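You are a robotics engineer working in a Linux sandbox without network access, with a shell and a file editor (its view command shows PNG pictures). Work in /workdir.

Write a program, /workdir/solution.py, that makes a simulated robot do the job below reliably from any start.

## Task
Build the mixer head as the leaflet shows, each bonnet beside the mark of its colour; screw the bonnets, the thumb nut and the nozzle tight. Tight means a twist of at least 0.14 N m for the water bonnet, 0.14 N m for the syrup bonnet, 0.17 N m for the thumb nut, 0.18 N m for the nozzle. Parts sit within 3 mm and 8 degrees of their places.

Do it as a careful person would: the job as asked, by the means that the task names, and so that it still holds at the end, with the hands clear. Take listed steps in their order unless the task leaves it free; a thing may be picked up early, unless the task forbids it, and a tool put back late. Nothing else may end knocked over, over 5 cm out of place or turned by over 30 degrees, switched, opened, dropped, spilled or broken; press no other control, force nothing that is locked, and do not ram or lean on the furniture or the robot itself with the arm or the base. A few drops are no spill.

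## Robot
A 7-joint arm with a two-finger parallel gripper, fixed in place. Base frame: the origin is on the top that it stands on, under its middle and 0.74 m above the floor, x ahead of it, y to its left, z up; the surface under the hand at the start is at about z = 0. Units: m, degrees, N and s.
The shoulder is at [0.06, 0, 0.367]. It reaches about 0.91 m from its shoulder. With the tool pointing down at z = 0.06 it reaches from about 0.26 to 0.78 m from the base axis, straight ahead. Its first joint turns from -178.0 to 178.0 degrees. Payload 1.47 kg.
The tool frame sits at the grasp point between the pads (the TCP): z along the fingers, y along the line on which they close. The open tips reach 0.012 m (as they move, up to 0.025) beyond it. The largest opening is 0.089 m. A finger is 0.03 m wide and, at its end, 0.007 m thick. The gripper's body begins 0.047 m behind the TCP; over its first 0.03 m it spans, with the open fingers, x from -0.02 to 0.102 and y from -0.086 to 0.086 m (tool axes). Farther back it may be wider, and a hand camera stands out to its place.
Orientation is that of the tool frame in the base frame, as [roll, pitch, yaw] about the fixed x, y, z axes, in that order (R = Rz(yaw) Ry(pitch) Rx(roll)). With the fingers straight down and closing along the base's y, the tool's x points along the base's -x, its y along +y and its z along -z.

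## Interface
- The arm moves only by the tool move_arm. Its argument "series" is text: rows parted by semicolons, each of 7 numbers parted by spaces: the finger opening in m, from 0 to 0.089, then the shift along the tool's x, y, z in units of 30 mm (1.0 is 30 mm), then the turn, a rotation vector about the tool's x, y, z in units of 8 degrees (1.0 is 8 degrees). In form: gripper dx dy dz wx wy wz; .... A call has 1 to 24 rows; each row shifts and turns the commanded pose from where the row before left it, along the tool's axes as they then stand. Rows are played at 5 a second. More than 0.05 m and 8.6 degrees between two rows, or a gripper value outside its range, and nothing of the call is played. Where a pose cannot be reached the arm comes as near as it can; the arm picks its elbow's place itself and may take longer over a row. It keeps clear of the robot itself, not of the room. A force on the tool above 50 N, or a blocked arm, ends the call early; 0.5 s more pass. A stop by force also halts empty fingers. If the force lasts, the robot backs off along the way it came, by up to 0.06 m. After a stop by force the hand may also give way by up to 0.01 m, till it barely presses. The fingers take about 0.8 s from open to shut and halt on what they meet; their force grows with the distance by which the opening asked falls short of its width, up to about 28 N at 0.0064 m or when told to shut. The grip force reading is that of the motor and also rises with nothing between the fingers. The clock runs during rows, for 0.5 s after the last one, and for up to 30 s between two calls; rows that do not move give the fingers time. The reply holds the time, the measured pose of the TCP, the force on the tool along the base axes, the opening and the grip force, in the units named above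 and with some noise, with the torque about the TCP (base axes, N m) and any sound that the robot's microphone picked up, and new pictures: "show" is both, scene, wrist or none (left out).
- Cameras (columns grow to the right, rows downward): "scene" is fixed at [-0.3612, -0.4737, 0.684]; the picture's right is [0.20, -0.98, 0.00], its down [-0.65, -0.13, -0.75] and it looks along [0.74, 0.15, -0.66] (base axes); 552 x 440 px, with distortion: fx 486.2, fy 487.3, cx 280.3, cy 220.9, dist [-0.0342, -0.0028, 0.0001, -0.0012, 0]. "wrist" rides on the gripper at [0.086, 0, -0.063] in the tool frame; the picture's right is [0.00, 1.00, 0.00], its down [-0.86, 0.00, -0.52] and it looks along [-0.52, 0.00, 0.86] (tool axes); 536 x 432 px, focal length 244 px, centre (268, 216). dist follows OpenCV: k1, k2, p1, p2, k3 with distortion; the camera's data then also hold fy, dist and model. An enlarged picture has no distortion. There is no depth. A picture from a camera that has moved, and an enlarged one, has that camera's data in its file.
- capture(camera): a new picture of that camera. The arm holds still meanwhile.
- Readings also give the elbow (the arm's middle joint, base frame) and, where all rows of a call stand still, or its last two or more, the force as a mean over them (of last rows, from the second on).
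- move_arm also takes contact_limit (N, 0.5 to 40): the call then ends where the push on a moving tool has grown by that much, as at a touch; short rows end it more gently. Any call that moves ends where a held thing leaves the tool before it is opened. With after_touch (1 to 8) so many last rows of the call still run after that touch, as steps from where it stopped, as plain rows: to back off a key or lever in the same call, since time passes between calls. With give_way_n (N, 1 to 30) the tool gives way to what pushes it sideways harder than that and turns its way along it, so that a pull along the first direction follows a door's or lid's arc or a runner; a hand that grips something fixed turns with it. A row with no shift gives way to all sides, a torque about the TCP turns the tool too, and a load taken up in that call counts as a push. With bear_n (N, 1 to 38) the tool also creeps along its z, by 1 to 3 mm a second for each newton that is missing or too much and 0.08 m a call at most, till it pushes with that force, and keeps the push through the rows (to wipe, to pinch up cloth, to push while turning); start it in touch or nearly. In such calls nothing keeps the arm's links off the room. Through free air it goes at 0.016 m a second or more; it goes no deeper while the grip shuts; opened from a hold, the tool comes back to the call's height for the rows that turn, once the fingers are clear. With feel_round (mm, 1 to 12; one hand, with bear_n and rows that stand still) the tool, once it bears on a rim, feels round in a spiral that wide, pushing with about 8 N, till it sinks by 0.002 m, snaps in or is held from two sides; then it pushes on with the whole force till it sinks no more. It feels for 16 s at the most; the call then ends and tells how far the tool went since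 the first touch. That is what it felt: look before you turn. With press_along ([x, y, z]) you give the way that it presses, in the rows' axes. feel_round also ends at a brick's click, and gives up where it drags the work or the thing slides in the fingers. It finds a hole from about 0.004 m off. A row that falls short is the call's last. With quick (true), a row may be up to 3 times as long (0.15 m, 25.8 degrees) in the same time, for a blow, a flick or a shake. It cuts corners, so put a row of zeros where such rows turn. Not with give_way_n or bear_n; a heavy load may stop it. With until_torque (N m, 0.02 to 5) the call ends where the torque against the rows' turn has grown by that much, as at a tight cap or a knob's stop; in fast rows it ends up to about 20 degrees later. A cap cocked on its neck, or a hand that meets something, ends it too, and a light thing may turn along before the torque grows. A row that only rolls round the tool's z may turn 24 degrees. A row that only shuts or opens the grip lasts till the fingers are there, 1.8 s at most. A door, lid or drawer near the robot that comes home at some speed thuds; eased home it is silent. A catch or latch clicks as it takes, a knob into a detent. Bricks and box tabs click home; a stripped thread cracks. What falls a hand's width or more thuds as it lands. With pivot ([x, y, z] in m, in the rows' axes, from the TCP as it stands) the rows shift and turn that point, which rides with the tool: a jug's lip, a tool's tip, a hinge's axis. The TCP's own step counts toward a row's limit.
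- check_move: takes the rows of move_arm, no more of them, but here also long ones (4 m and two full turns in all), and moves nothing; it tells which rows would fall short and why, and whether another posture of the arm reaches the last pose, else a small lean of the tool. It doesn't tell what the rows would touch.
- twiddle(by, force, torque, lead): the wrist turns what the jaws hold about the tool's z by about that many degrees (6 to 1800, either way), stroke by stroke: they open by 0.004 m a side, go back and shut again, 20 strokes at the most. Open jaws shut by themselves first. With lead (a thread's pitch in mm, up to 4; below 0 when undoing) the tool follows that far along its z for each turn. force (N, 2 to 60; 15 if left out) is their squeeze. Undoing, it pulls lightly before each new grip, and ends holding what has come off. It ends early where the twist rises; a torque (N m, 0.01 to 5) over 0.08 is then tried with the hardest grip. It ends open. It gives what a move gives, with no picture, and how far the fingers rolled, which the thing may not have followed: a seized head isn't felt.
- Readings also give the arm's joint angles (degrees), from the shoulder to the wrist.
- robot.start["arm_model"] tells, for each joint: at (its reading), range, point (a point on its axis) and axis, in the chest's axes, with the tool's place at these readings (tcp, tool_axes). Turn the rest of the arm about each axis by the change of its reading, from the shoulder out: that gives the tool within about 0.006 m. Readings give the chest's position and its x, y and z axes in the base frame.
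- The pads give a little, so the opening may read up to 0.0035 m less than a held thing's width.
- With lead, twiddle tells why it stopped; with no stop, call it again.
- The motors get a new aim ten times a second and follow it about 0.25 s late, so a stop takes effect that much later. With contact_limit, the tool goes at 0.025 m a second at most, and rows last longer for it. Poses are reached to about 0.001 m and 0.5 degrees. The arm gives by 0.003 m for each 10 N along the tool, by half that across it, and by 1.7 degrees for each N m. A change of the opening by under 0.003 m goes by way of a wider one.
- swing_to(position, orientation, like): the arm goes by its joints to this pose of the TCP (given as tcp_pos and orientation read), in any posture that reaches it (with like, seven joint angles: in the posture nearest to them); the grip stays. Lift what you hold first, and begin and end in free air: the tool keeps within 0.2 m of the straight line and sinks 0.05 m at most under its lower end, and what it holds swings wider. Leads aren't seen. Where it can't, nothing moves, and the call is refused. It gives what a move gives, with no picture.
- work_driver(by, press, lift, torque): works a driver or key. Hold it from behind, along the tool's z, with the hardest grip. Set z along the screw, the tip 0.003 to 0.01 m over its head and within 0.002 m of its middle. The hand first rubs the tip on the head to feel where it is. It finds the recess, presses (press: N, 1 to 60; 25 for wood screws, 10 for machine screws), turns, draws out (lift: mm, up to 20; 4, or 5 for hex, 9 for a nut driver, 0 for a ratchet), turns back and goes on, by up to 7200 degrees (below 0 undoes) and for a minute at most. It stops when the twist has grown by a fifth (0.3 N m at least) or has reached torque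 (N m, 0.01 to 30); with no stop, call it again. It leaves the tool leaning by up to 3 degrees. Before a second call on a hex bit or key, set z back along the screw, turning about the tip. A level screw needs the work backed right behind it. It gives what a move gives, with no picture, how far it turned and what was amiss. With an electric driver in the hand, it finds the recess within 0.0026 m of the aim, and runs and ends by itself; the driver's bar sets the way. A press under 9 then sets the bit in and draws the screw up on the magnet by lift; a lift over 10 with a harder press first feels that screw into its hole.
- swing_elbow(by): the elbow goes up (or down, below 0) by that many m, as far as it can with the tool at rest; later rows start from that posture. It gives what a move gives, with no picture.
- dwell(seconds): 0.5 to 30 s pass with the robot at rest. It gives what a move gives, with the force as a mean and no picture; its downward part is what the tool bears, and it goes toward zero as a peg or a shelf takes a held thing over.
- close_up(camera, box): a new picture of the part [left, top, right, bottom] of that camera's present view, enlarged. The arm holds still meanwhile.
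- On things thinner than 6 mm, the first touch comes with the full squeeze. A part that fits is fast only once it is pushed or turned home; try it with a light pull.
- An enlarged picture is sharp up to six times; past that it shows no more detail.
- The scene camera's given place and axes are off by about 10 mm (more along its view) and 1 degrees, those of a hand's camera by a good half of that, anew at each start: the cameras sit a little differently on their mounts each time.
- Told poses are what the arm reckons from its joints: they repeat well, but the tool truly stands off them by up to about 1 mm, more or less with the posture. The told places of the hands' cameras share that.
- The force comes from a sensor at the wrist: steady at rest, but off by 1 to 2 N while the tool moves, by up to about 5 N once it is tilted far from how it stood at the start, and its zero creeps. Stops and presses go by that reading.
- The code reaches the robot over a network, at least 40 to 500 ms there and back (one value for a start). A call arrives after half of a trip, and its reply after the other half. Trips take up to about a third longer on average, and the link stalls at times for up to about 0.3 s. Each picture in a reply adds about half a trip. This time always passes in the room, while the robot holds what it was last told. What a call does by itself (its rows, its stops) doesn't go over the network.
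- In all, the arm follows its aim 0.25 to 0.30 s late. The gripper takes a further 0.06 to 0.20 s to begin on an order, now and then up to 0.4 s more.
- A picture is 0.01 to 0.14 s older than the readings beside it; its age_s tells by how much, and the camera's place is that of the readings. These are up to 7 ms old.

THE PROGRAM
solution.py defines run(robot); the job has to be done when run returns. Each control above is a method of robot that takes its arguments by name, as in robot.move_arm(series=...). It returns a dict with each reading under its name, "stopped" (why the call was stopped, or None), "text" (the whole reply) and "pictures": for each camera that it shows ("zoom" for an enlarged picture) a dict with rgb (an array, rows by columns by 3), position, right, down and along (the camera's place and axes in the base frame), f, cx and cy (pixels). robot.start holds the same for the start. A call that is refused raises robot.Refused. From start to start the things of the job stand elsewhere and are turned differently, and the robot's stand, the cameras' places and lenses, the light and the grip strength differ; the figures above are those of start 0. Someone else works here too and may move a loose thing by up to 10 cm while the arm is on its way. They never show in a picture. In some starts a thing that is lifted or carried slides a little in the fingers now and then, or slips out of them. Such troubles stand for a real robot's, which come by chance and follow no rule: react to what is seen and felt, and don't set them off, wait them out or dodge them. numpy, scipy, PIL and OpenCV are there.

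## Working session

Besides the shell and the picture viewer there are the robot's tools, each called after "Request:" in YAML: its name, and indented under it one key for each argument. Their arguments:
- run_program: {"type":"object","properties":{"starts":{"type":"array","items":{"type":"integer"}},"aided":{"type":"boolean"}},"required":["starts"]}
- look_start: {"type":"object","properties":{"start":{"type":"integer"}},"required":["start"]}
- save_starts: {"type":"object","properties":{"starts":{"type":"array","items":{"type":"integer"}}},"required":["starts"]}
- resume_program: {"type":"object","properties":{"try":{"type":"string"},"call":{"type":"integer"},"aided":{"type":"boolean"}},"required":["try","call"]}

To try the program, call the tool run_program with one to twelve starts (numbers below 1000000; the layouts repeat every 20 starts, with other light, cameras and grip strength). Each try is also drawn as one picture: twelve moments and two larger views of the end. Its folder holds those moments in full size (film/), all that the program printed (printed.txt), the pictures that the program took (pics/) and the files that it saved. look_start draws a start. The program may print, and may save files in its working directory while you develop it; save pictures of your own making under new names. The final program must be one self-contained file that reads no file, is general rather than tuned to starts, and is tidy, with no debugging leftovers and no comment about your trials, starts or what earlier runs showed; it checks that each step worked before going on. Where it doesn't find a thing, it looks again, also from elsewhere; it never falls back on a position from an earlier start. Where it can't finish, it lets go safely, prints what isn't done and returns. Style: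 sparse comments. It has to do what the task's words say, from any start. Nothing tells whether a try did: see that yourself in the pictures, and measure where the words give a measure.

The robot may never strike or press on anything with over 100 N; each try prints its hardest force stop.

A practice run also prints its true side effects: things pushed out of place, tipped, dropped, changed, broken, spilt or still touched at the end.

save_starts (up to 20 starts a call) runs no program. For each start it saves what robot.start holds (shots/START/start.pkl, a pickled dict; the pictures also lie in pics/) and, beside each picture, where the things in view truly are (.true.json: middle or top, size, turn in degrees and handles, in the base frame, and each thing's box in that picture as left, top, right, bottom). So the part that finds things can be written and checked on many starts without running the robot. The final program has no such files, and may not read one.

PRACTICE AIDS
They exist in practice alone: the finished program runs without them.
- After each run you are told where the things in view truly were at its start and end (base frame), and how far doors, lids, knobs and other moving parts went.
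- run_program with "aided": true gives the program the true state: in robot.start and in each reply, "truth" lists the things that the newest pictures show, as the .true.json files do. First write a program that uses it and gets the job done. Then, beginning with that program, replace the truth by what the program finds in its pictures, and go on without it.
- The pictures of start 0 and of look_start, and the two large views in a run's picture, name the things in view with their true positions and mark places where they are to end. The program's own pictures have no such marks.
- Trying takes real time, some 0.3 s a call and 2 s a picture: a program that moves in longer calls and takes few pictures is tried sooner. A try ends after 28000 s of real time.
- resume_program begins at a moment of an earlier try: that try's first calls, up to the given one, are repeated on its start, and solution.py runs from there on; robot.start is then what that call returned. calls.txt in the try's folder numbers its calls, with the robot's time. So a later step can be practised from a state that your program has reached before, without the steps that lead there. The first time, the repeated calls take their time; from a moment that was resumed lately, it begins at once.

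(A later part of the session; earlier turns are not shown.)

View /workdir/tmp/a.png

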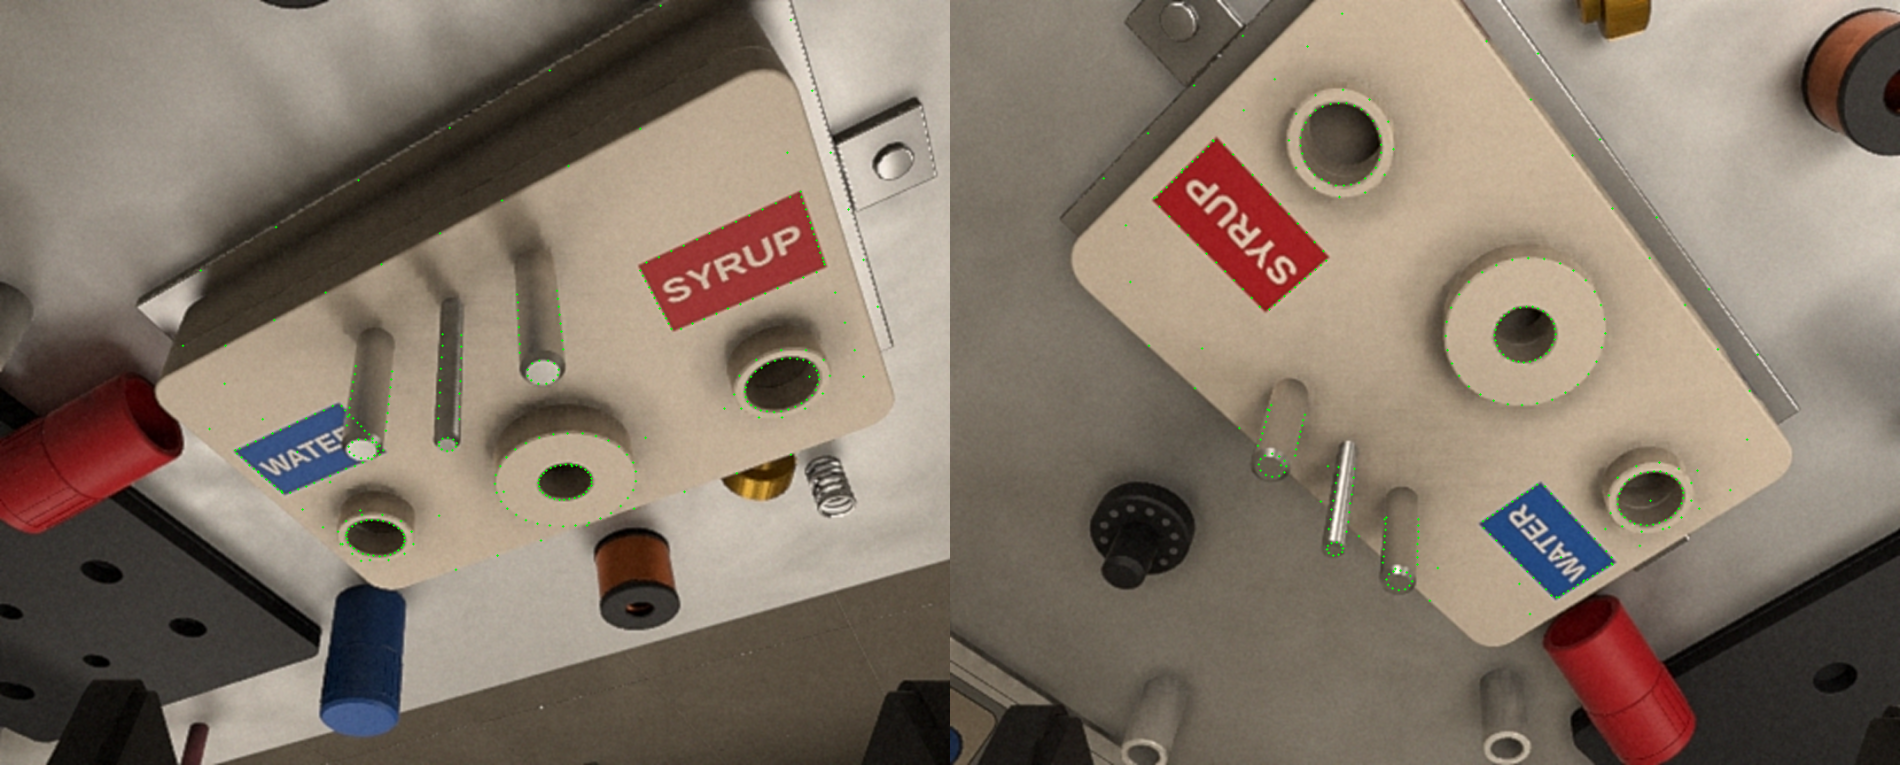

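```bash
cd /workdir; ls -la . src dev runs tmp; wc -l src/*.py dev/*.py
```

```text
.:
total 72
drwxr-xr-x  9 agent agent  4096 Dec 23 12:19 .
drwxr-xr-x 22 root  root   4096 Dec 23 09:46 ..
drwxr-xr-x  2 agent agent  4096 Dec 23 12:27 dev
drwxr-xr-x  2 agent agent  4096 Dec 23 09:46 pics
drwxr-xr-x 15 agent agent  4096 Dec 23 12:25 runs
drwxr-xr-x 42 agent agent  4096 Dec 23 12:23 shots
-rw-r--r--  1 agent agent 31831 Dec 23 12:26 solution.py
drwxr-xr-x  2 agent agent  4096 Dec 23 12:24 src
drwxr-xr-x  3 agent agent  4096 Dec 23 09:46 start0
drwxr-xr-x  2 agent agent  4096 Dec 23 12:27 tmp

dev:
total 100
drwxr-xr-x 2 agent agent  4096 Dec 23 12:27 .
drwxr-xr-x 9 agent agent  4096 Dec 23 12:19 ..
-rw-r--r-- 1 agent agent  4052 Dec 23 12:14 bodycal.py
-rw-r--r-- 1 agent agent  3112 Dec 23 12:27 bodycal2.py
-rw-r--r-- 1 agent agent   561 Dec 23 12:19 build.py
-rw-r--r-- 1 agent agent  2899 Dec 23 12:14 fit0.py
-rw-r--r-- 1 agent agent  2296 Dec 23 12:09 kin.py
-rw-r--r-- 1 agent agent  2586 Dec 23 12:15 lay.py
-rw-r--r-- 1 agent agent  1730 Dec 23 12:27 load.py
-rw-r--r-- 1 agent agent   486 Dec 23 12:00 montage.py
-rw-r--r-- 1 agent agent  1552 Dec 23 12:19 rec.py
-rw-r--r-- 1 agent agent   512 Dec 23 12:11 sheet.py
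-rw-r--r-- 1 agent agent 29206 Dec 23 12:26 sol.py
-rw-r--r-- 1 agent agent  4410 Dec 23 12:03 x1.py
-rw-r--r-- 1 agent agent  4857 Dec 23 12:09 x2.py
-rw-r--r-- 1 agent agent  1131 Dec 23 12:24 x3.py

runs:
total 60
drwxr-xr-x 15 agent agent 4096 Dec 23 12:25 .
drwxr-xr-x  9 agent agent 4096 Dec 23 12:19 ..
drwxr-xr-x  3 agent agent 4096 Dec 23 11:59 002_start1
drwxr-xr-x  4 agent agent 4096 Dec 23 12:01 003_start6
drwxr-xr-x  4 agent agent 4096 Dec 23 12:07 004_start0
drwxr-xr-x  4 agent agent 4096 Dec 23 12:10 005_start0
drwxr-xr-x  4 agent agent 4096 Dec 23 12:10 005_start11
drwxr-xr-x  4 agent agent 4096 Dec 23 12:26 007_start10
drwxr-xr-x  4 agent agent 4096 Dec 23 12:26 007_start14
drwxr-xr-x  4 agent agent 4096 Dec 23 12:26 007_start17
drwxr-xr-x  4 agent agent 4096 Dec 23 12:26 007_start19
drwxr-xr-x  4 agent agent 4096 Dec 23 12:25 007_start3
drwxr-xr-x  4 agent agent 4096 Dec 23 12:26 007_start6
drwxr-xr-x  4 agent agent 4096 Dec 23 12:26 007_start7
drwxr-xr-x  4 agent agent 4096 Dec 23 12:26 007_start9

src:
total 48
drwxr-xr-x 2 agent agent 4096 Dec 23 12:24 .
drwxr-xr-x 9 agent agent 4096 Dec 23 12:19 ..
-rw-r--r-- 1 agent agent 8050 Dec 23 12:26 a_base.py
-rw-r--r-- 1 agent agent 2267 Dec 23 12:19 b_arm.py
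-rw-r--r-- 1 agent agent 5884 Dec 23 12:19 c_view.py
-rw-r--r-- 1 agent agent 4171 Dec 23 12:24 d_body.py
-rw-r--r-- 1 agent agent 8774 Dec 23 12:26 h_cell.py

tmp:
total 14348
drwxr-xr-x 2 agent agent    4096 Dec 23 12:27 .
drwxr-xr-x 9 agent agent    4096 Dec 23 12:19 ..
-rw-r--r-- 1 agent agent 1800851 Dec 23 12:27 a.png
-rw-r--r-- 1 agent agent  876754 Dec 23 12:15 b.png
-rw-r--r-- 1 agent agent    2353 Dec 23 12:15 bodies.pkl
-rw-r--r-- 1 agent agent     353 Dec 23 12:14 cal.pkl
-rw-r--r-- 1 agent agent    2675 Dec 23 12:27 cal2.pkl
-rw-r--r-- 1 agent agent 3157698 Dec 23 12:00 m_scene0.png
-rw-r--r-- 1 agent agent 2988678 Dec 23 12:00 m_scene1.png
-rw-r--r-- 1 agent agent 2869169 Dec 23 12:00 m_wrist0.png
-rw-r--r-- 1 agent agent 2966686 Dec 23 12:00 m_wrist1.png
  203 src/a_base.py
   57 src/b_arm.py
  131 src/c_view.py
   83 src/d_body.py
  169 src/h_cell.py
   63 dev/bodycal.py
   43 dev/bodycal2.py
   12 dev/build.py
   44 dev/fit0.py
   36 dev/kin.py
   38 dev/lay.py
   27 dev/load.py
   12 dev/montage.py
   28 dev/rec.py
    9 dev/sheet.py
  647 dev/sol.py
   76 dev/x1.py
   87 dev/x2.py
   12 dev/x3.py
 1777 total
```

```bash
cd /workdir; cat src/a_base.py src/b_arm.py
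```

```text
"""Builds the mixer head: finds the parts, stands them up where needed, fits them and screws them tight."""
import cv2
import numpy as np
from scipy.spatial.transform import Rotation

MM = 0.001
UP = np.array([0.0, 0.0, 1.0])


class Trouble(Exception):
    """A step did not work; it may be tried again."""


def unit(v):
    return v / (np.linalg.norm(v, axis=-1, keepdims=True) + 1e-12)


def frame(R=np.eye(3), p=(0, 0, 0)):
    R, p = np.asarray(R, float), np.asarray(p, float)
    T = np.zeros(np.broadcast_shapes(R.shape[:-2], p.shape[:-1]) + (4, 4))
    T[..., :3, :3], T[..., :3, 3], T[..., 3, 3] = R, p, 1
    return T


def turn(vector):
    return Rotation.from_rotvec(vector).as_matrix()


def about(axis, degrees):
    return turn(np.radians(np.asarray(degrees, float))[..., None] * np.eye(3)["xyz".index(axis)])


def flat(x, y, yaw=0.0, z=0.0):
    return frame(about("z", yaw), (x, y, z))


def moved(T, shift):
    return frame(p=shift) @ T


def apply(T, points):
    return points @ np.swapaxes(T[..., :3, :3], -1, -2) + (T[..., None, :3, 3] if T.ndim > 2 else T[:3, 3])


def inverse(T):
    return np.linalg.inv(T)


def heading(v):
    return np.degrees(np.arctan2(v[..., 1], v[..., 0]))


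def angle(a, b):
    return np.degrees(np.arccos(np.clip((unit(a) * unit(b)).sum(-1), -1, 1)))


def swing_onto(a, b):
    """The smallest rotation that takes direction a to direction b."""
    normal = np.cross(a, b)
    if np.linalg.norm(normal) < 1e-9:
        normal = np.cross(a, np.eye(3)[np.argmin(np.abs(a))])
    return turn(unit(normal) * np.radians(angle(a, b)))


def grid(*axes):
    return np.stack(np.meshgrid(*axes, indexing="ij"), -1).reshape(-1, len(axes)).astype(float)


def span(low, high, step):
    return np.linspace(low, high, int(round((high - low) / step)) + 1)


# ---------------------------------------------------------------- kinematics

SHOULDER = np.array([0.06, 0.0, 0.367])
LINKS = np.array([[0, 0, 0], [0, 0, 0.293], [0.0525, 0, 0], [-0.0775, 0, 0.3425], [0, 0, 0],
                  [-0.076, 0, 0.097], [0, 0, 0.1498]])
JOINT_LOW = np.array([-150, -100, -170, 24, -120, -85, -163])
JOINT_HIGH = np.array([150, 110, 170, 174, 120, 165, 163])
DOWN = about("y", 180)


def forward(joints):
    """Tool poses and the places of the joints for rows of joint angles."""
    q = np.radians(np.atleast_2d(joints))
    R, p, places = np.tile(np.eye(3), (len(q), 1, 1)), np.tile(SHOULDER, (len(q), 1)), []
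    for i, link in enumerate(LINKS):
        c, s = np.cos(q[:, i, None]), np.sin(q[:, i, None])
        a, b = (2, 0) if i % 2 else (0, 1)
        R[:, :, a], R[:, :, b] = c * R[:, :, a] + s * R[:, :, b], c * R[:, :, b] - s * R[:, :, a]
        places.append(p)
        p = p + R @ link
    return frame(R * [-1, -1, 1], p), np.stack(places, 1)


def posture(poses):
    """Elbow-up joint angles for tool poses, and whether they reach them."""
    def between(a, b, normal):
        return np.arctan2((np.cross(a, b) * normal).sum(1), (a * b).sum(1))

    T = poses.reshape(-1, 4, 4)
    z = T[:, :3, 2]
    heel = T[:, :3, 3] - SHOULDER - (LINKS[5, 2] + LINKS[6, 2]) * z
    upper, fore = np.hypot(LINKS[2, 0], LINKS[1, 2]), np.hypot(LINKS[3, 0], LINKS[3, 2])
    kink, crook = np.arctan2(LINKS[2, 0], LINKS[1, 2]), np.arctan2(-LINKS[3, 0], LINKS[3, 2])
    y6 = unit(np.cross(UP, T[:, :3, 3] - SHOULDER))
    for _ in range(16):
        wrist = heel - LINKS[5, 0] * unit(np.cross(y6, z))
        q1, out = np.arctan2(wrist[:, 1], wrist[:, 0]), np.hypot(wrist[:, 0], wrist[:, 1])
        bend = np.arccos(np.clip(((wrist ** 2).sum(1) - upper ** 2 - fore ** 2) / (2 * upper * fore), -1, 1))
        q2 = np.arctan2(out, wrist[:, 2]) - np.arctan2(fore * np.sin(bend), upper + fore * np.cos(bend)) - kink
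        q4 = bend + kink + crook
        y4 = np.stack([-np.sin(q1), np.cos(q1), 0 * q1], 1)
        z5 = np.sin(q2 + q4)[:, None] * np.cross(y4, UP) + np.cos(q2 + q4)[:, None] * UP
        hinge = np.cross(z5, z)
        hinge *= np.where((hinge * y4).sum(1) < 0, -1, 1)[:, None]
        y6 = unit(y6 + unit(hinge + 1e-4 * y4))
    q = np.degrees(np.stack([q1, q2, 0 * q1, q4, between(y4, y6, z5), between(z5, z, y6),
                             between(y6, -T[:, :3, 1], z)], 1))
    miss = np.linalg.norm(forward(q)[0][:, :3, 3] - T[:, :3, 3], axis=1)
    return q, (miss < 3 * MM) & ((q > JOINT_LOW) & (q < JOINT_HIGH)).all(1)


# ---------------------------------------------------------------- shapes of the hand and of obstacles

FULL_OPEN = 0.089


def tip_depth(opening):
    """How far the finger tips stand beyond the TCP; they travel on an arc."""
    return -0.03004 + np.sqrt(0.055 ** 2 - (opening / 2 - 0.009) ** 2)


def hand_balls(opening):
    """The hand as rows of x, y, z and radius in the tool frame."""
    half, tip = opening / 2 / MM, tip_depth(opening) / MM
    rim = [(x, 0) for x in span(-11, 11, 4.4)] + [(s * 13.9, -1.2) for s in (-1, 1)]
    rim += [(s * 15, -z) for s in (-1, 1) for z in (4, 9, 15, 22, 30, 39)]
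    finger = [(x, half + y, tip + z, 0) for x, z in rim for y in (0, 7)]
    finger += [(x, half + 8.5, tip - z, 4.5) for x in (-3.5, 3.5) for z in (12, 19, 26, 33)]
    finger += [(x, half + 11, tip - 46, 9) for x in (-6, 6)]
    finger += [(0, half + 25, tip - 56, 10), (0, 46 + 0.72 * half, -44 - 0.45 * half, 11)]
    finger = np.array(finger)
    palm = [(0, y, -67, 22) for y in (-32, -11, 11, 32)] + [(0, y, -100, 33) for y in (-20, 20)]
    palm += [(0, 0, -140, 46), (-42, 0, -90, 21), (-42, 0, -110, 21), (92, 0, -74, 23), (70, 0, -92, 11), (52, 0, -106, 11)]
    return np.vstack([finger, finger * [1, -1, 1, 1], palm]) * MM


def arm_balls(joints):
    """Middles of balls, 5 cm in radius, along the forearm and wrist."""
    T, at = forward(joints)
    knee = at[:, 6] - LINKS[5, 2] * T[:, :3, 2]
    chain = [(at[:, 3], at[:, 4], 7), (at[:, 4], knee, 2), (knee, at[:, 6], 3)]
    return np.stack([a + (b - a) * (i + 1) / n for a, b, n in chain for i in range(n)], 1)


class Solid:
    """A box, or a cylinder along its z when given two half sizes."""

    def __init__(self, pose, half):
        self.pose, self.half = pose, np.asarray(half, float)

    def distance(self, points):
        p = np.abs((points - self.pose[:3, 3]) @ self.pose[:3, :3])
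        if len(self.half) == 2:
            p = np.stack([np.hypot(p[..., 0], p[..., 1]), p[..., 2]], -1)
        d = p - self.half
        return np.sqrt((np.maximum(d, 0) ** 2).sum(-1)) + np.minimum(d.max(-1), 0)


def block(T, x, y, z):
    """A box between limits in mm in the frame T."""
    limits = np.array([x, y, z]) * MM
    return Solid(T @ frame(p=limits.mean(1)), np.diff(limits)[:, 0] / 2)


def drum(T, x, y, radius, low, high):
    return Solid(T @ frame(p=np.array([x, y, (low + high) / 2]) * MM), np.array([radius, (high - low) / 2]) * MM)


def finger_solids(tool, opening):
    half, tip = opening / 2 / MM, tip_depth(opening) / MM
    pieces = ((15, 0.5, 7, 40, 0), (9, 6, 14, 46, 7), (15, 1, 45, 75, 36))
    return [block(tool, (-x, x), sorted((s * (half + a), s * (half + b))), (tip - c, tip - d))
            for s in (-1, 1) for x, a, b, c, d in pieces]


def clearance(points, radii, solids, limit=0.03):
    """For each row of balls, its least distance from the solids, counted up to the limit."""
    least = np.full(len(points), limit)
    low, high = points.min((0, 1)), points.max((0, 1))
    radii = np.broadcast_to(radii, points.shape[:2])
    for solid in solids:
        extent = np.abs(solid.pose[:3, :3]) @ solid.half[[0, -2, -1]] + limit + radii[0].max()
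        a, b = solid.pose[:3, 3] - extent, solid.pose[:3, 3] + extent
        if (a < high).all() and (b > low).all():
            rows, cols = np.nonzero(((points > a) & (points < b)).all(-1))
            np.minimum.at(least, rows, solid.distance(points[rows, cols]) - radii[rows, cols])
    return least


STAND = [block(np.eye(4), (-135, 150), (-160, 210), (66, 103)), drum(np.eye(4), 0, 0, 105, 0, 70),
         drum(np.eye(4), 60, 0, 70, 100, 430), drum(np.eye(4), -90, 140, 45, 100, 1200)]


# ---------------------------------------------------------------- the arm

class Arm:
    def __init__(self, robot):
        self.robot, self.state, self.grip = robot, robot.start, FULL_OPEN

    @property
    def pose(self):
        R = Rotation.from_euler("xyz", self.state["orientation"], degrees=True).as_matrix()
        return frame(R, self.state["tcp_pos"])

    @property
    def joints(self):
        return np.array(self.state["joint angles"], float)

    @property
    def opening(self):
        return self.state["opening"]

    def call(self, name, **arguments):
        try:
            self.state = getattr(self.robot, name)(**arguments)
        except self.robot.Refused as refusal:
            raise Trouble(f"{name} was refused: {refusal}")
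        return self.state["stopped"]

    def rows(self, start, goal, step=0.04):
        shift = goal[:3, 3] - start[:3, 3]
        spin = Rotation.from_matrix(start[:3, :3].T @ goal[:3, :3]).as_rotvec()
        n = int(max(1, np.ceil(np.linalg.norm(shift) / step), np.ceil(np.degrees(np.linalg.norm(spin)) / 8)))
        return [[self.grip, *((start[:3, :3] @ turn(spin * i / n)).T @ shift / n / 0.03), *(np.degrees(spin) / n / 8)]
                for i in range(n)]

    def still(self, count=1):
        return [[self.grip, 0, 0, 0, 0, 0, 0]] * count

    def play(self, rows, **options):
        for i in range(0, len(rows), 24):
            series = ";".join(" ".join(f"{value:.5f}" for value in row) for row in rows[i:i + 24])
            if self.call("move_arm", series=series, **options):
                break
        return self.state["stopped"]

    def line(self, *goals, step=0.04, **options):
        """Straight moves through the goals; tells why they were stopped, if they were."""
        starts = (self.pose,) + goals
        return self.play([row for a, b in zip(starts, goals) for row in self.rows(a, b, step)], **options)

    def swing(self, goal, joints):
        angles = Rotation.from_matrix(goal[:3, :3]).as_euler("xyz", degrees=True)
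        return self.call("swing_to", position=goal[:3, 3].tolist(), orientation=angles.tolist(), like=joints.tolist())

        self.grip = float(np.clip(opening, 0, FULL_OPEN))
        self.play(self.still())
```

```bash
cd /workdir; cat src/c_view.py src/d_body.py src/h_cell.py
```

```text
# ---------------------------------------------------------------- pictures and edge fitting

def camera_pose(picture):
    axes = np.array([picture["right"], picture["down"], picture["along"]]).T
    return frame(Rotation.from_matrix(axes).as_matrix(), picture["position"])


def nudge(change):
    return frame(turn(change[3:]), change[:3])


class Lens:
    """A pinhole camera at a pose."""

    def __init__(self, pose, f, middle, size):
        self.pose, self.f, self.middle, self.size = pose, f, np.array(middle, float), np.array(size)

    @property
    def eye(self):
        return self.pose[:3, 3]

    def project(self, points):
        p = (points - self.eye) @ self.pose[:3, :3]
        return self.middle + self.f * p[..., :2] / np.maximum(p[..., 2:], 1e-3)

    def inside(self, pixels, border=3):
        return ((pixels >= border) & (pixels < self.size - border)).all(-1)

    def onto(self, pixels, height):
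        """Where the pixels' rays meet a level plane."""
        rays = (pixels - self.middle) / self.f @ self.pose[:3, :2].T + self.pose[:3, 2]
        return self.eye + rays * (height - self.eye[2]) / np.minimum(rays[..., 2:], -1e-3)

    def pixel(self, point):
        """The size of a pixel at a point."""
        return ((point - self.eye) @ self.pose[:3, 2]) / self.f


def sample(image, pixels):
    uv = np.asarray(pixels, np.float32).reshape(-1, 2)
    padded = np.zeros((-(-len(uv) // 1024) * 1024, 2), np.float32)
    padded[:len(uv)] = uv
    values = cv2.remap(image, padded.reshape(-1, 1024, 2), None, cv2.INTER_LINEAR, borderMode=cv2.BORDER_REPLICATE)
    return values.reshape(len(padded), -1)[:len(uv)].reshape(np.shape(pixels)[:-1] + image.shape[2:])


class View(Lens):
    def __init__(self, picture, mount=np.eye(4), hand=()):
        self.rgb, self.told, self.hand = picture["rgb"], camera_pose(picture), hand
        super().__init__(self.told @ mount, picture["f"], (picture["cx"], picture["cy"]), self.rgb.shape[1::-1])
        self.image = cv2.GaussianBlur(self.rgb.astype(np.float32), (0, 0), 0.8)

    def normals(self, points, tangents):
        pixels = self.project(points)
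        along = unit(self.project(points + 1e-5 * tangents) - pixels)
        return pixels, along[:, ::-1] * [1, -1]

    def contrast(self, pixels, normals, reach):
        """The colour step at each half pixel across the expected edges."""
        offsets = span(-reach - 1, reach + 1, 0.5)
        across = pixels[:, None] + offsets[:, None] * normals[:, None]
        colours = np.mean([sample(self.image, across + side * normals[:, None, ::-1] * [1, -1])
                           for side in (-1.5, 0, 1.5)], 0)
        return offsets[1:-1], np.linalg.norm(colours[:, 2:] - colours[:, :-2], axis=2)

    def edges(self, points, tangents, reach):
        """The nearest clear edge for each outline point: its pixel, its normal and a weight."""
        pixels, normals = self.normals(points, tangents)
        offsets, step = self.contrast(pixels, normals, reach)
        peak = (step[:, 1:-1] >= step[:, 2:]) & (step[:, 1:-1] > step[:, :-2])
        merit = peak * np.sqrt(step[:, 1:-1]) * np.exp(-0.5 * (offsets[1:-1] / (0.6 * reach)) ** 2)
        i, j = np.arange(len(step)), merit.argmax(1) + 1
        before, top, after = step[i, j - 1], step[i, j], step[i, j + 1]
        offset = offsets[j] + 0.25 * np.clip((before - after) / (before - 2 * top + after - 1e-9), -1, 1)
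        weight = np.clip((top - 2) / 8, 0, 1) * self.inside(pixels) * peak.any(1)
        return pixels + offset[:, None] * normals, normals, weight


def ring(x, y, z, radius, count=32):
    """Points and tangents round a level circle."""
    a = (np.arange(count) + 0.5) * 2 * np.pi / count
    return np.stack([x + radius * np.cos(a), y + radius * np.sin(a), z + 0 * a, -np.sin(a), np.cos(a), 0 * a], 1)


def stroke(a, b, count):
    a, b = np.array(a, float), np.array(b, float)
    points = a + (np.arange(count)[:, None] + 0.7) / (count + 0.4) * (b - a)
    return np.hstack([points, np.tile(unit(b - a), (count, 1))])


def rectangle(x, y, z, half_x, half_y, count, corner=0):
    sides = [stroke((x - half_x + corner, y + s * half_y, z), (x + half_x - corner, y + s * half_y, z), count) for s in (-1, 1)]
    sides += [stroke((x + s * half_x, y - half_y + corner, z), (x + s * half_x, y + half_y - corner, z), count) for s in (-1, 1)]
    return np.vstack(sides)


def in_metres(*curves):
    return np.vstack(curves) * [MM, MM, MM, 1, 1, 1]


def placed(T, curve):
    return apply(T, curve[:, :3]), curve[:, 3:] @ T[:3, :3].T


def hidden(points, eye, solids):
    """Which points lie behind one of the solids."""
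    covered = np.zeros(len(points), bool)
    rays, far = unit(eye - points), np.linalg.norm(eye - points, axis=1)
    for solid in solids:
        radius = np.linalg.norm(solid.half)
        mid = ((solid.pose[:3, 3] - points) * rays).sum(1)
        near = np.linalg.norm(points + mid[:, None] * rays - solid.pose[:3, 3], axis=1) < radius
        near = np.flatnonzero(near & (mid > -radius) & ~covered)
        if len(near):
            depth = np.clip(mid[near, None] + radius * np.linspace(-1, 1, 25), 2 * MM, far[near, None])
            covered[near] = solid.distance(points[near, None] + depth[..., None] * rays[near, None]).min(1) < -0.4 * MM
    return covered


def solve(residuals, x, scale, rounds=3):
    """Robust Gauss-Newton; residuals(x) gives the measured terms and the prior terms."""
    measured, prior = residuals(x)
    base = np.r_[measured, prior]
    J = np.array([(np.concatenate(residuals(x + d)) - base) / 1e-6 for d in np.eye(len(x)) * 1e-6]).T
    step = np.zeros(len(x))
    for _ in range(rounds):
        weight = np.r_[1 / (1 + ((base + J @ step)[:len(measured)] / scale) ** 2), np.ones(len(prior))]
        step = -np.linalg.solve(J.T @ (J * weight[:, None]), J.T @ (base * weight))
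    return x + step


# ---------------------------------------------------------------- the valve body (mm; x toward SYRUP, y toward the posts)

DECK = 40.0
LABEL = (63.0, 15.0, 19.0, 11.35)
SOCKET, BOSS, POST = (63.0, -19.0), (0.0, -23.0), (23.0, 38.5)
BODY_EDGES = in_metres(*[rectangle(s * LABEL[0], LABEL[1], DECK, *LABEL[2:], 12) for s in (-1, 1)],
                       *[ring(s * SOCKET[0], SOCKET[1], DECK + 9, 9.1) for s in (-1, 1)],
                       ring(*BOSS, DECK + 11, 7.55), ring(*BOSS, DECK + 11, 19.8))
LABEL_MIDDLES = np.array([[-LABEL[0], LABEL[1], DECK], [LABEL[0], LABEL[1], DECK]]) * MM


def body_solids(T):
    return [block(T, (-88, 88), (-57.5, 57.5), (0, DECK)), block(T, (-98, 98), (-67, 67), (0, 4)),
            block(T, (-121, 121), (-12, 12), (0, 8)), drum(T, *BOSS, 20, DECK, DECK + 11),
            drum(T, 0, POST[1], 3, DECK, DECK + 49),
            *[drum(T, s * SOCKET[0], SOCKET[1], 12, DECK, DECK + 9) for s in (-1, 1)],
            *[drum(T, s * POST[0], POST[1], 4.8, DECK, DECK + 40) for s in (-1, 1)]]


def blobs(mask, least):
    count, _, stats, middles = cv2.connectedComponentsWithStats(mask.astype(np.uint8))
    keep = np.flatnonzero(stats[:, 4] >= least)
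    return middles[keep[keep > 0]], stats[keep[keep > 0]]


def find_labels(view):
    """The pixels of the blue and the red label with a plain deck round them, and the body's pose; or None."""
    r, g, b = np.moveaxis(view.image + 4, -1, 0)
    size = max(3, int(view.f / 120) | 1)
    found = [], []
    for strength in (1.0, 1.25, 1.6):
        masks = (b > 1.08 * strength * r) & (b > g), (r > 1.4 * strength * g) & (b > 0.7 * g)
        for spots, mask in zip(found, masks):
            middles, stats = blobs(cv2.morphologyEx(mask.astype(np.uint8), cv2.MORPH_CLOSE, np.ones((size, size))), 20)
            corners = [view.onto(middles + step, DECK * MM) for step in ((0, 0), (1, 0), (0, 1))]
            area = stats[:, 4] * np.abs(np.cross(corners[1] - corners[0], corners[2] - corners[0])[:, 2])
            misfit = np.abs(np.log(area / (4 * LABEL[2] * LABEL[3] * MM * MM) + 1e-9))
            spots += [spot for spot in zip(middles, corners[0], misfit) if spot[2] < 0.7]
    plain = np.vstack([grid(span(-78, 78, 12), [-49], [DECK]), grid([-34, 34], span(-36, 12, 8), [DECK]),
                       grid([-75, -55, 55, 75], [38, 48], [DECK])]) * MM
    best, choice = 0.5, None
    for blue_pixel, blue, blue_misfit in found[0]:
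        for red_pixel, red, red_misfit in found[1]:
            if abs(np.linalg.norm(red - blue) / MM - 2 * LABEL[0]) < 12:
                T = flat(*(red + blue)[:2] / 2, heading(red - blue)) @ flat(0, -LABEL[1] * MM)
                colours = sample(view.image, view.project(apply(T, plain))) + 4
                usual = np.median(colours, 0)
                merit = np.mean(np.abs(np.log(colours / usual)).max(1) < 0.15) * (usual[0] > usual[2] > 50)
                merit -= 0.2 * (blue_misfit + red_misfit)
                if merit > best:
                    best, choice = merit, (np.array([blue_pixel, red_pixel]), T)
    return choice


def fit_mount(views, labels, body):
    """The hand camera's true seat and the body's pose, from views of the body from several sides."""
    def settle(x):
        for view in views:
            view.pose = view.told @ nudge(x[:6])
        return body @ flat(x[6], x[7], np.degrees(x[8]))

    def prior(x):
        return np.r_[x[:3] / 0.005, x[3:6] / 0.01]

    def by_labels(x):
        T = settle(x)
        return np.concatenate([(v.project(apply(T, LABEL_MIDDLES)) - u).ravel() for v, u in zip(views, labels)]), prior(x)

    def by_edges(x):
        points = apply(settle(x), BODY_EDGES[:, :3])
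        return np.concatenate([((v.project(points) - u) * n).sum(1) * w for v, (u, n, w) in zip(views, seen)]), prior(x)

    x = np.zeros(9)
    for scale in (50, 5, 2):
        x = solve(by_labels, x, scale)
    for reach in (6, 4, 3, 2):
        T = settle(x)
        seen = [view.edges(*placed(T, BODY_EDGES), reach) for view in views]
        x = solve(by_edges, x, 0.2 * reach)
    misses = np.abs(by_edges(x)[0])
    return nudge(x[:6]), settle(x), np.median(misses[misses > 0])


# ---------------------------------------------------------------- moving about and looking

class Cell:
    """The arm, its hand camera and what is known of the bench."""

    def __init__(self, robot):
        self.robot, self.arm = robot, Arm(robot)
        picture = robot.start["pictures"]["wrist"]
        self.native = Lens(inverse(self.arm.pose) @ camera_pose(picture), picture["f"],
                           (picture["cx"], picture["cy"]), picture["rgb"].shape[1::-1])
        self.mount, self.body, self.furniture, self.things, self.held = np.eye(4), None, [], [], None

    @property
    def seat(self):
        return self.native.pose @ self.mount

    def solids(self, but=()):
        loose = [solid for thing in self.things if thing is not self.held and thing not in but for solid in thing.solids()]
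        return STAND + self.furniture + loose

    def room(self, poses, opening, load=None, but=(), joints=None, limit=0.03):
        """How far the hand, its load and the arm stay from everything at each pose."""
        balls = hand_balls(opening) if load is None else np.vstack([hand_balls(opening), load])
        points, solids = apply(poses, balls[:, :3]), self.solids(but)
        least = np.minimum(clearance(points, balls[:, 3], solids, limit), (points[..., 2] - balls[:, 3]).min(1))
        if joints is not None:
            points = arm_balls(joints)
            least = np.minimum(least, np.minimum(clearance(points, 0.055, solids, limit), points[..., 2].min(1) - 0.055))
        return least

    def load(self):
        return None if self.held is None else self.held.balls(self.held.in_hand)

    def route(self, goal):
        """Poses to swing through so as to come to the goal clear of everything."""
        def clear(a, b, first, last):
            steps = np.linspace(0, 1, int(np.abs(b - a).max() / 2) + 3)
            joints = a + steps[:, None] * (b - a)
            poses = forward(joints)[0]
            room = self.room(poses, self.arm.opening, self.load(), joints=joints)
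            need = np.full(len(steps), 0.018)
            for end, counts in ((0, first), (-1, last)):
                if counts:
                    away = np.linalg.norm(poses[:, :3, 3] - poses[end, :3, 3], axis=1)
                    need = np.minimum(need, room[end] - MM + 0.15 * away)
            return (room >= need).all()

        here, start, finish = self.arm.pose, self.arm.joints, posture(goal)[0][0]
        if clear(start, finish, True, True):
            return [(goal, finish)]
        for height in (0.17, 0.21, 0.26, 0.33, 0.42):
            lifted = []
            for T in (here, goal):
                raised = moved(T, UP * max(0, height - T[2, 3]))
                inward = unit((SHOULDER - T[:3, 3]) * [1, 1, 0])
                tries = np.array([moved(raised, inward * d) for d in (0, 0.03, -0.04, 0.07, -0.1)])
                joints, reached = posture(tries)
                lifted.append((tries[reached.argmax()], joints[reached.argmax()]) if reached.any() else None)
            for vias in (lifted[:1], lifted[1:], lifted):
                if all(via is not None for via in vias):
                    chain = [start] + [joints for _, joints in vias] + [finish]
                    if all(clear(chain[i], chain[i + 1], i == 0, i == len(vias)) for i in range(len(vias) + 1)):
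                        return vias + [(goal, finish)]
        raise Trouble("no clear way")

    def travel(self, goal):
        for pose, joints in self.route(goal):
            if self.arm.swing(pose, joints):
                raise Trouble(f"stopped on the way: {self.arm.state['stopped']}")

    def sight(self, target, distance, slant=0, toward=None, roll=None):
        """A free pose whose camera looks at the target, about slant degrees off the vertical."""
        yaw, pitch, side, scale = grid(span(0, 340, 20), (-30, -15, 0, 15, 27, 42, 57), (-25, 0, 25), (1, 1.25)).T
        R = about("z", yaw) @ DOWN @ about("y", pitch) @ about("x", side)
        look = R @ self.seat[:3, :3] @ unit(np.array([0, -0.08, 1]))
        poses = frame(R, target - look * (distance * scale)[:, None] - R @ self.seat[:3, 3])
        joints, reached = posture(poses)
        cost = ((angle(look, -UP) - slant) / 15) ** 2 + 6 * (scale - 1) + (joints[:, 4] / 70) ** 2
        cost += np.abs((joints - self.arm.joints) * [1.5, 1.5, 0, 1, 1, 1, 0.8]).max(1) / 60
        if toward is not None:
            cost += (angle(-look * [1, 1, 0], toward) / 40) ** 2
        if roll is not None:
            cost += ((joints[:, 6] - roll) / 20) ** 2 + (side / 20) ** 2
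        order = np.flatnonzero(reached)[np.argsort(cost[reached])]
        for batch in np.array_split(order, len(order) // 16 + 1):
            if len(batch):
                free = self.room(poses[batch], self.arm.opening, self.load(), joints=joints[batch]) > 0.02
                if free.any():
                    return poses[batch[free.argmax()]]
        raise Trouble("no place to look from")

    def shoot(self, points, least=0.0):
        """An enlarged picture that holds the points."""
        lens = self.native
        pixels = Lens(self.arm.pose @ self.seat, lens.f, lens.middle, lens.size).project(points)
        low, high = pixels.min(0), pixels.max(0)
        half = lens.size / 2 * np.clip(max(((high - low) / lens.size).max(), least), 1 / 6, 0.95)
        middle = np.clip((low + high) / 2, half, lens.size - half)
        box = np.clip(np.r_[middle - half, middle + half], 0, np.tile(lens.size, 2))
        try:
            picture = self.robot.close_up(camera="wrist", box=box.tolist())["pictures"]["zoom"]
        except self.robot.Refused as refusal:
            raise Trouble(f"no picture: {refusal}")
        tool = camera_pose(picture) @ inverse(lens.pose)
        view = View(picture, self.mount, finger_solids(tool, self.arm.opening))
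        view.tool = tool
        return view

    def around(self, point, radius):
        """Corners of a square that faces the camera."""
        axes = (self.arm.pose @ self.seat)[:3, :2]
        return point + grid((-radius, radius), (-0.8 * radius, 0.8 * radius)) @ axes.T

    def find_body(self):
        for camera in ("wrist", "scene"):
            found = find_labels(View(self.robot.start["pictures"][camera]))
            if found:
                return found[1]
        here = self.arm.pose[:3, 3]
        for bearing, out in grid((0, 25, -25, 50, -50), (0.5, 0.4)):
            spot = about("z", heading(here) + bearing) @ [out, 0, 0]
            self.travel(self.sight(spot, 0.48, 10))
            found = find_labels(self.shoot(spot[None], 0.7))
            if found:
                return found[1]
        raise Trouble("the valve body was not found")

    def calibrate(self):
        """Finds the body, and with it how the hand camera really sits."""
        self.body = self.find_body()
        self.furniture = [block(self.body, (-520, 520), (-250, 250), (0, 95))] + leaflet_zone(self.body)
        sign = np.sign(self.arm.joints[6]) or 1
        views, labels = [], []
        for roll, distance, slant in ((135, 0.31, 12), (45, 0.26, 31), (-45, 0.24, 40), (-135, 0.27, 31),
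                                      (0, 0.3, 10), (90, 0.33, 20), (-90, 0.33, 20)):
            middle = apply(self.body, np.array([0, 0, DECK * MM]))
            self.travel(self.sight(middle, distance, slant, roll=sign * roll))
            view = self.shoot(self.around(middle, 0.135 if views else 0.19))
            found = find_labels(view)
            if found:
                views.append(view)
                labels.append(found[0])
                self.body = found[1] if len(views) == 1 else self.body
            if len(views) >= 4:
                mount, body, miss = fit_mount(views, labels, self.body)
                trace("calibrated", mount[:3, 3] / MM, body[:2, 3] / MM, heading(body[:3, 0]), miss, mount=mount, body=body)
                if miss < 0.6:
                    self.mount, self.body = mount, body
                    return views
        raise Trouble("the valve body could not be measured")

    def survey(self):
        views = []
        spots = apply(self.body, grid(span(-0.38, 0.38, 0.19), (-0.1, 0.11), [0.02]))
        order = np.argsort(heading(spots - SHOULDER))
        for spot in spots[order[::-1] if self.arm.joints[0] > heading(self.body[:3, 3]) else order]:
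            try:
                self.travel(self.sight(spot, 0.34, 10))
                views.append(self.shoot(self.around(spot, 0.2)))
            except Trouble as trouble:
                trace("survey", trouble)
        return views


def leaflet_zone(body):
    """Where the leaflet may stand, till it has been seen."""
    return [block(body, (-360, 360), (170 + 0.4 * z, 600), (z, z + 55)) for z in range(0, 270, 55)]
```

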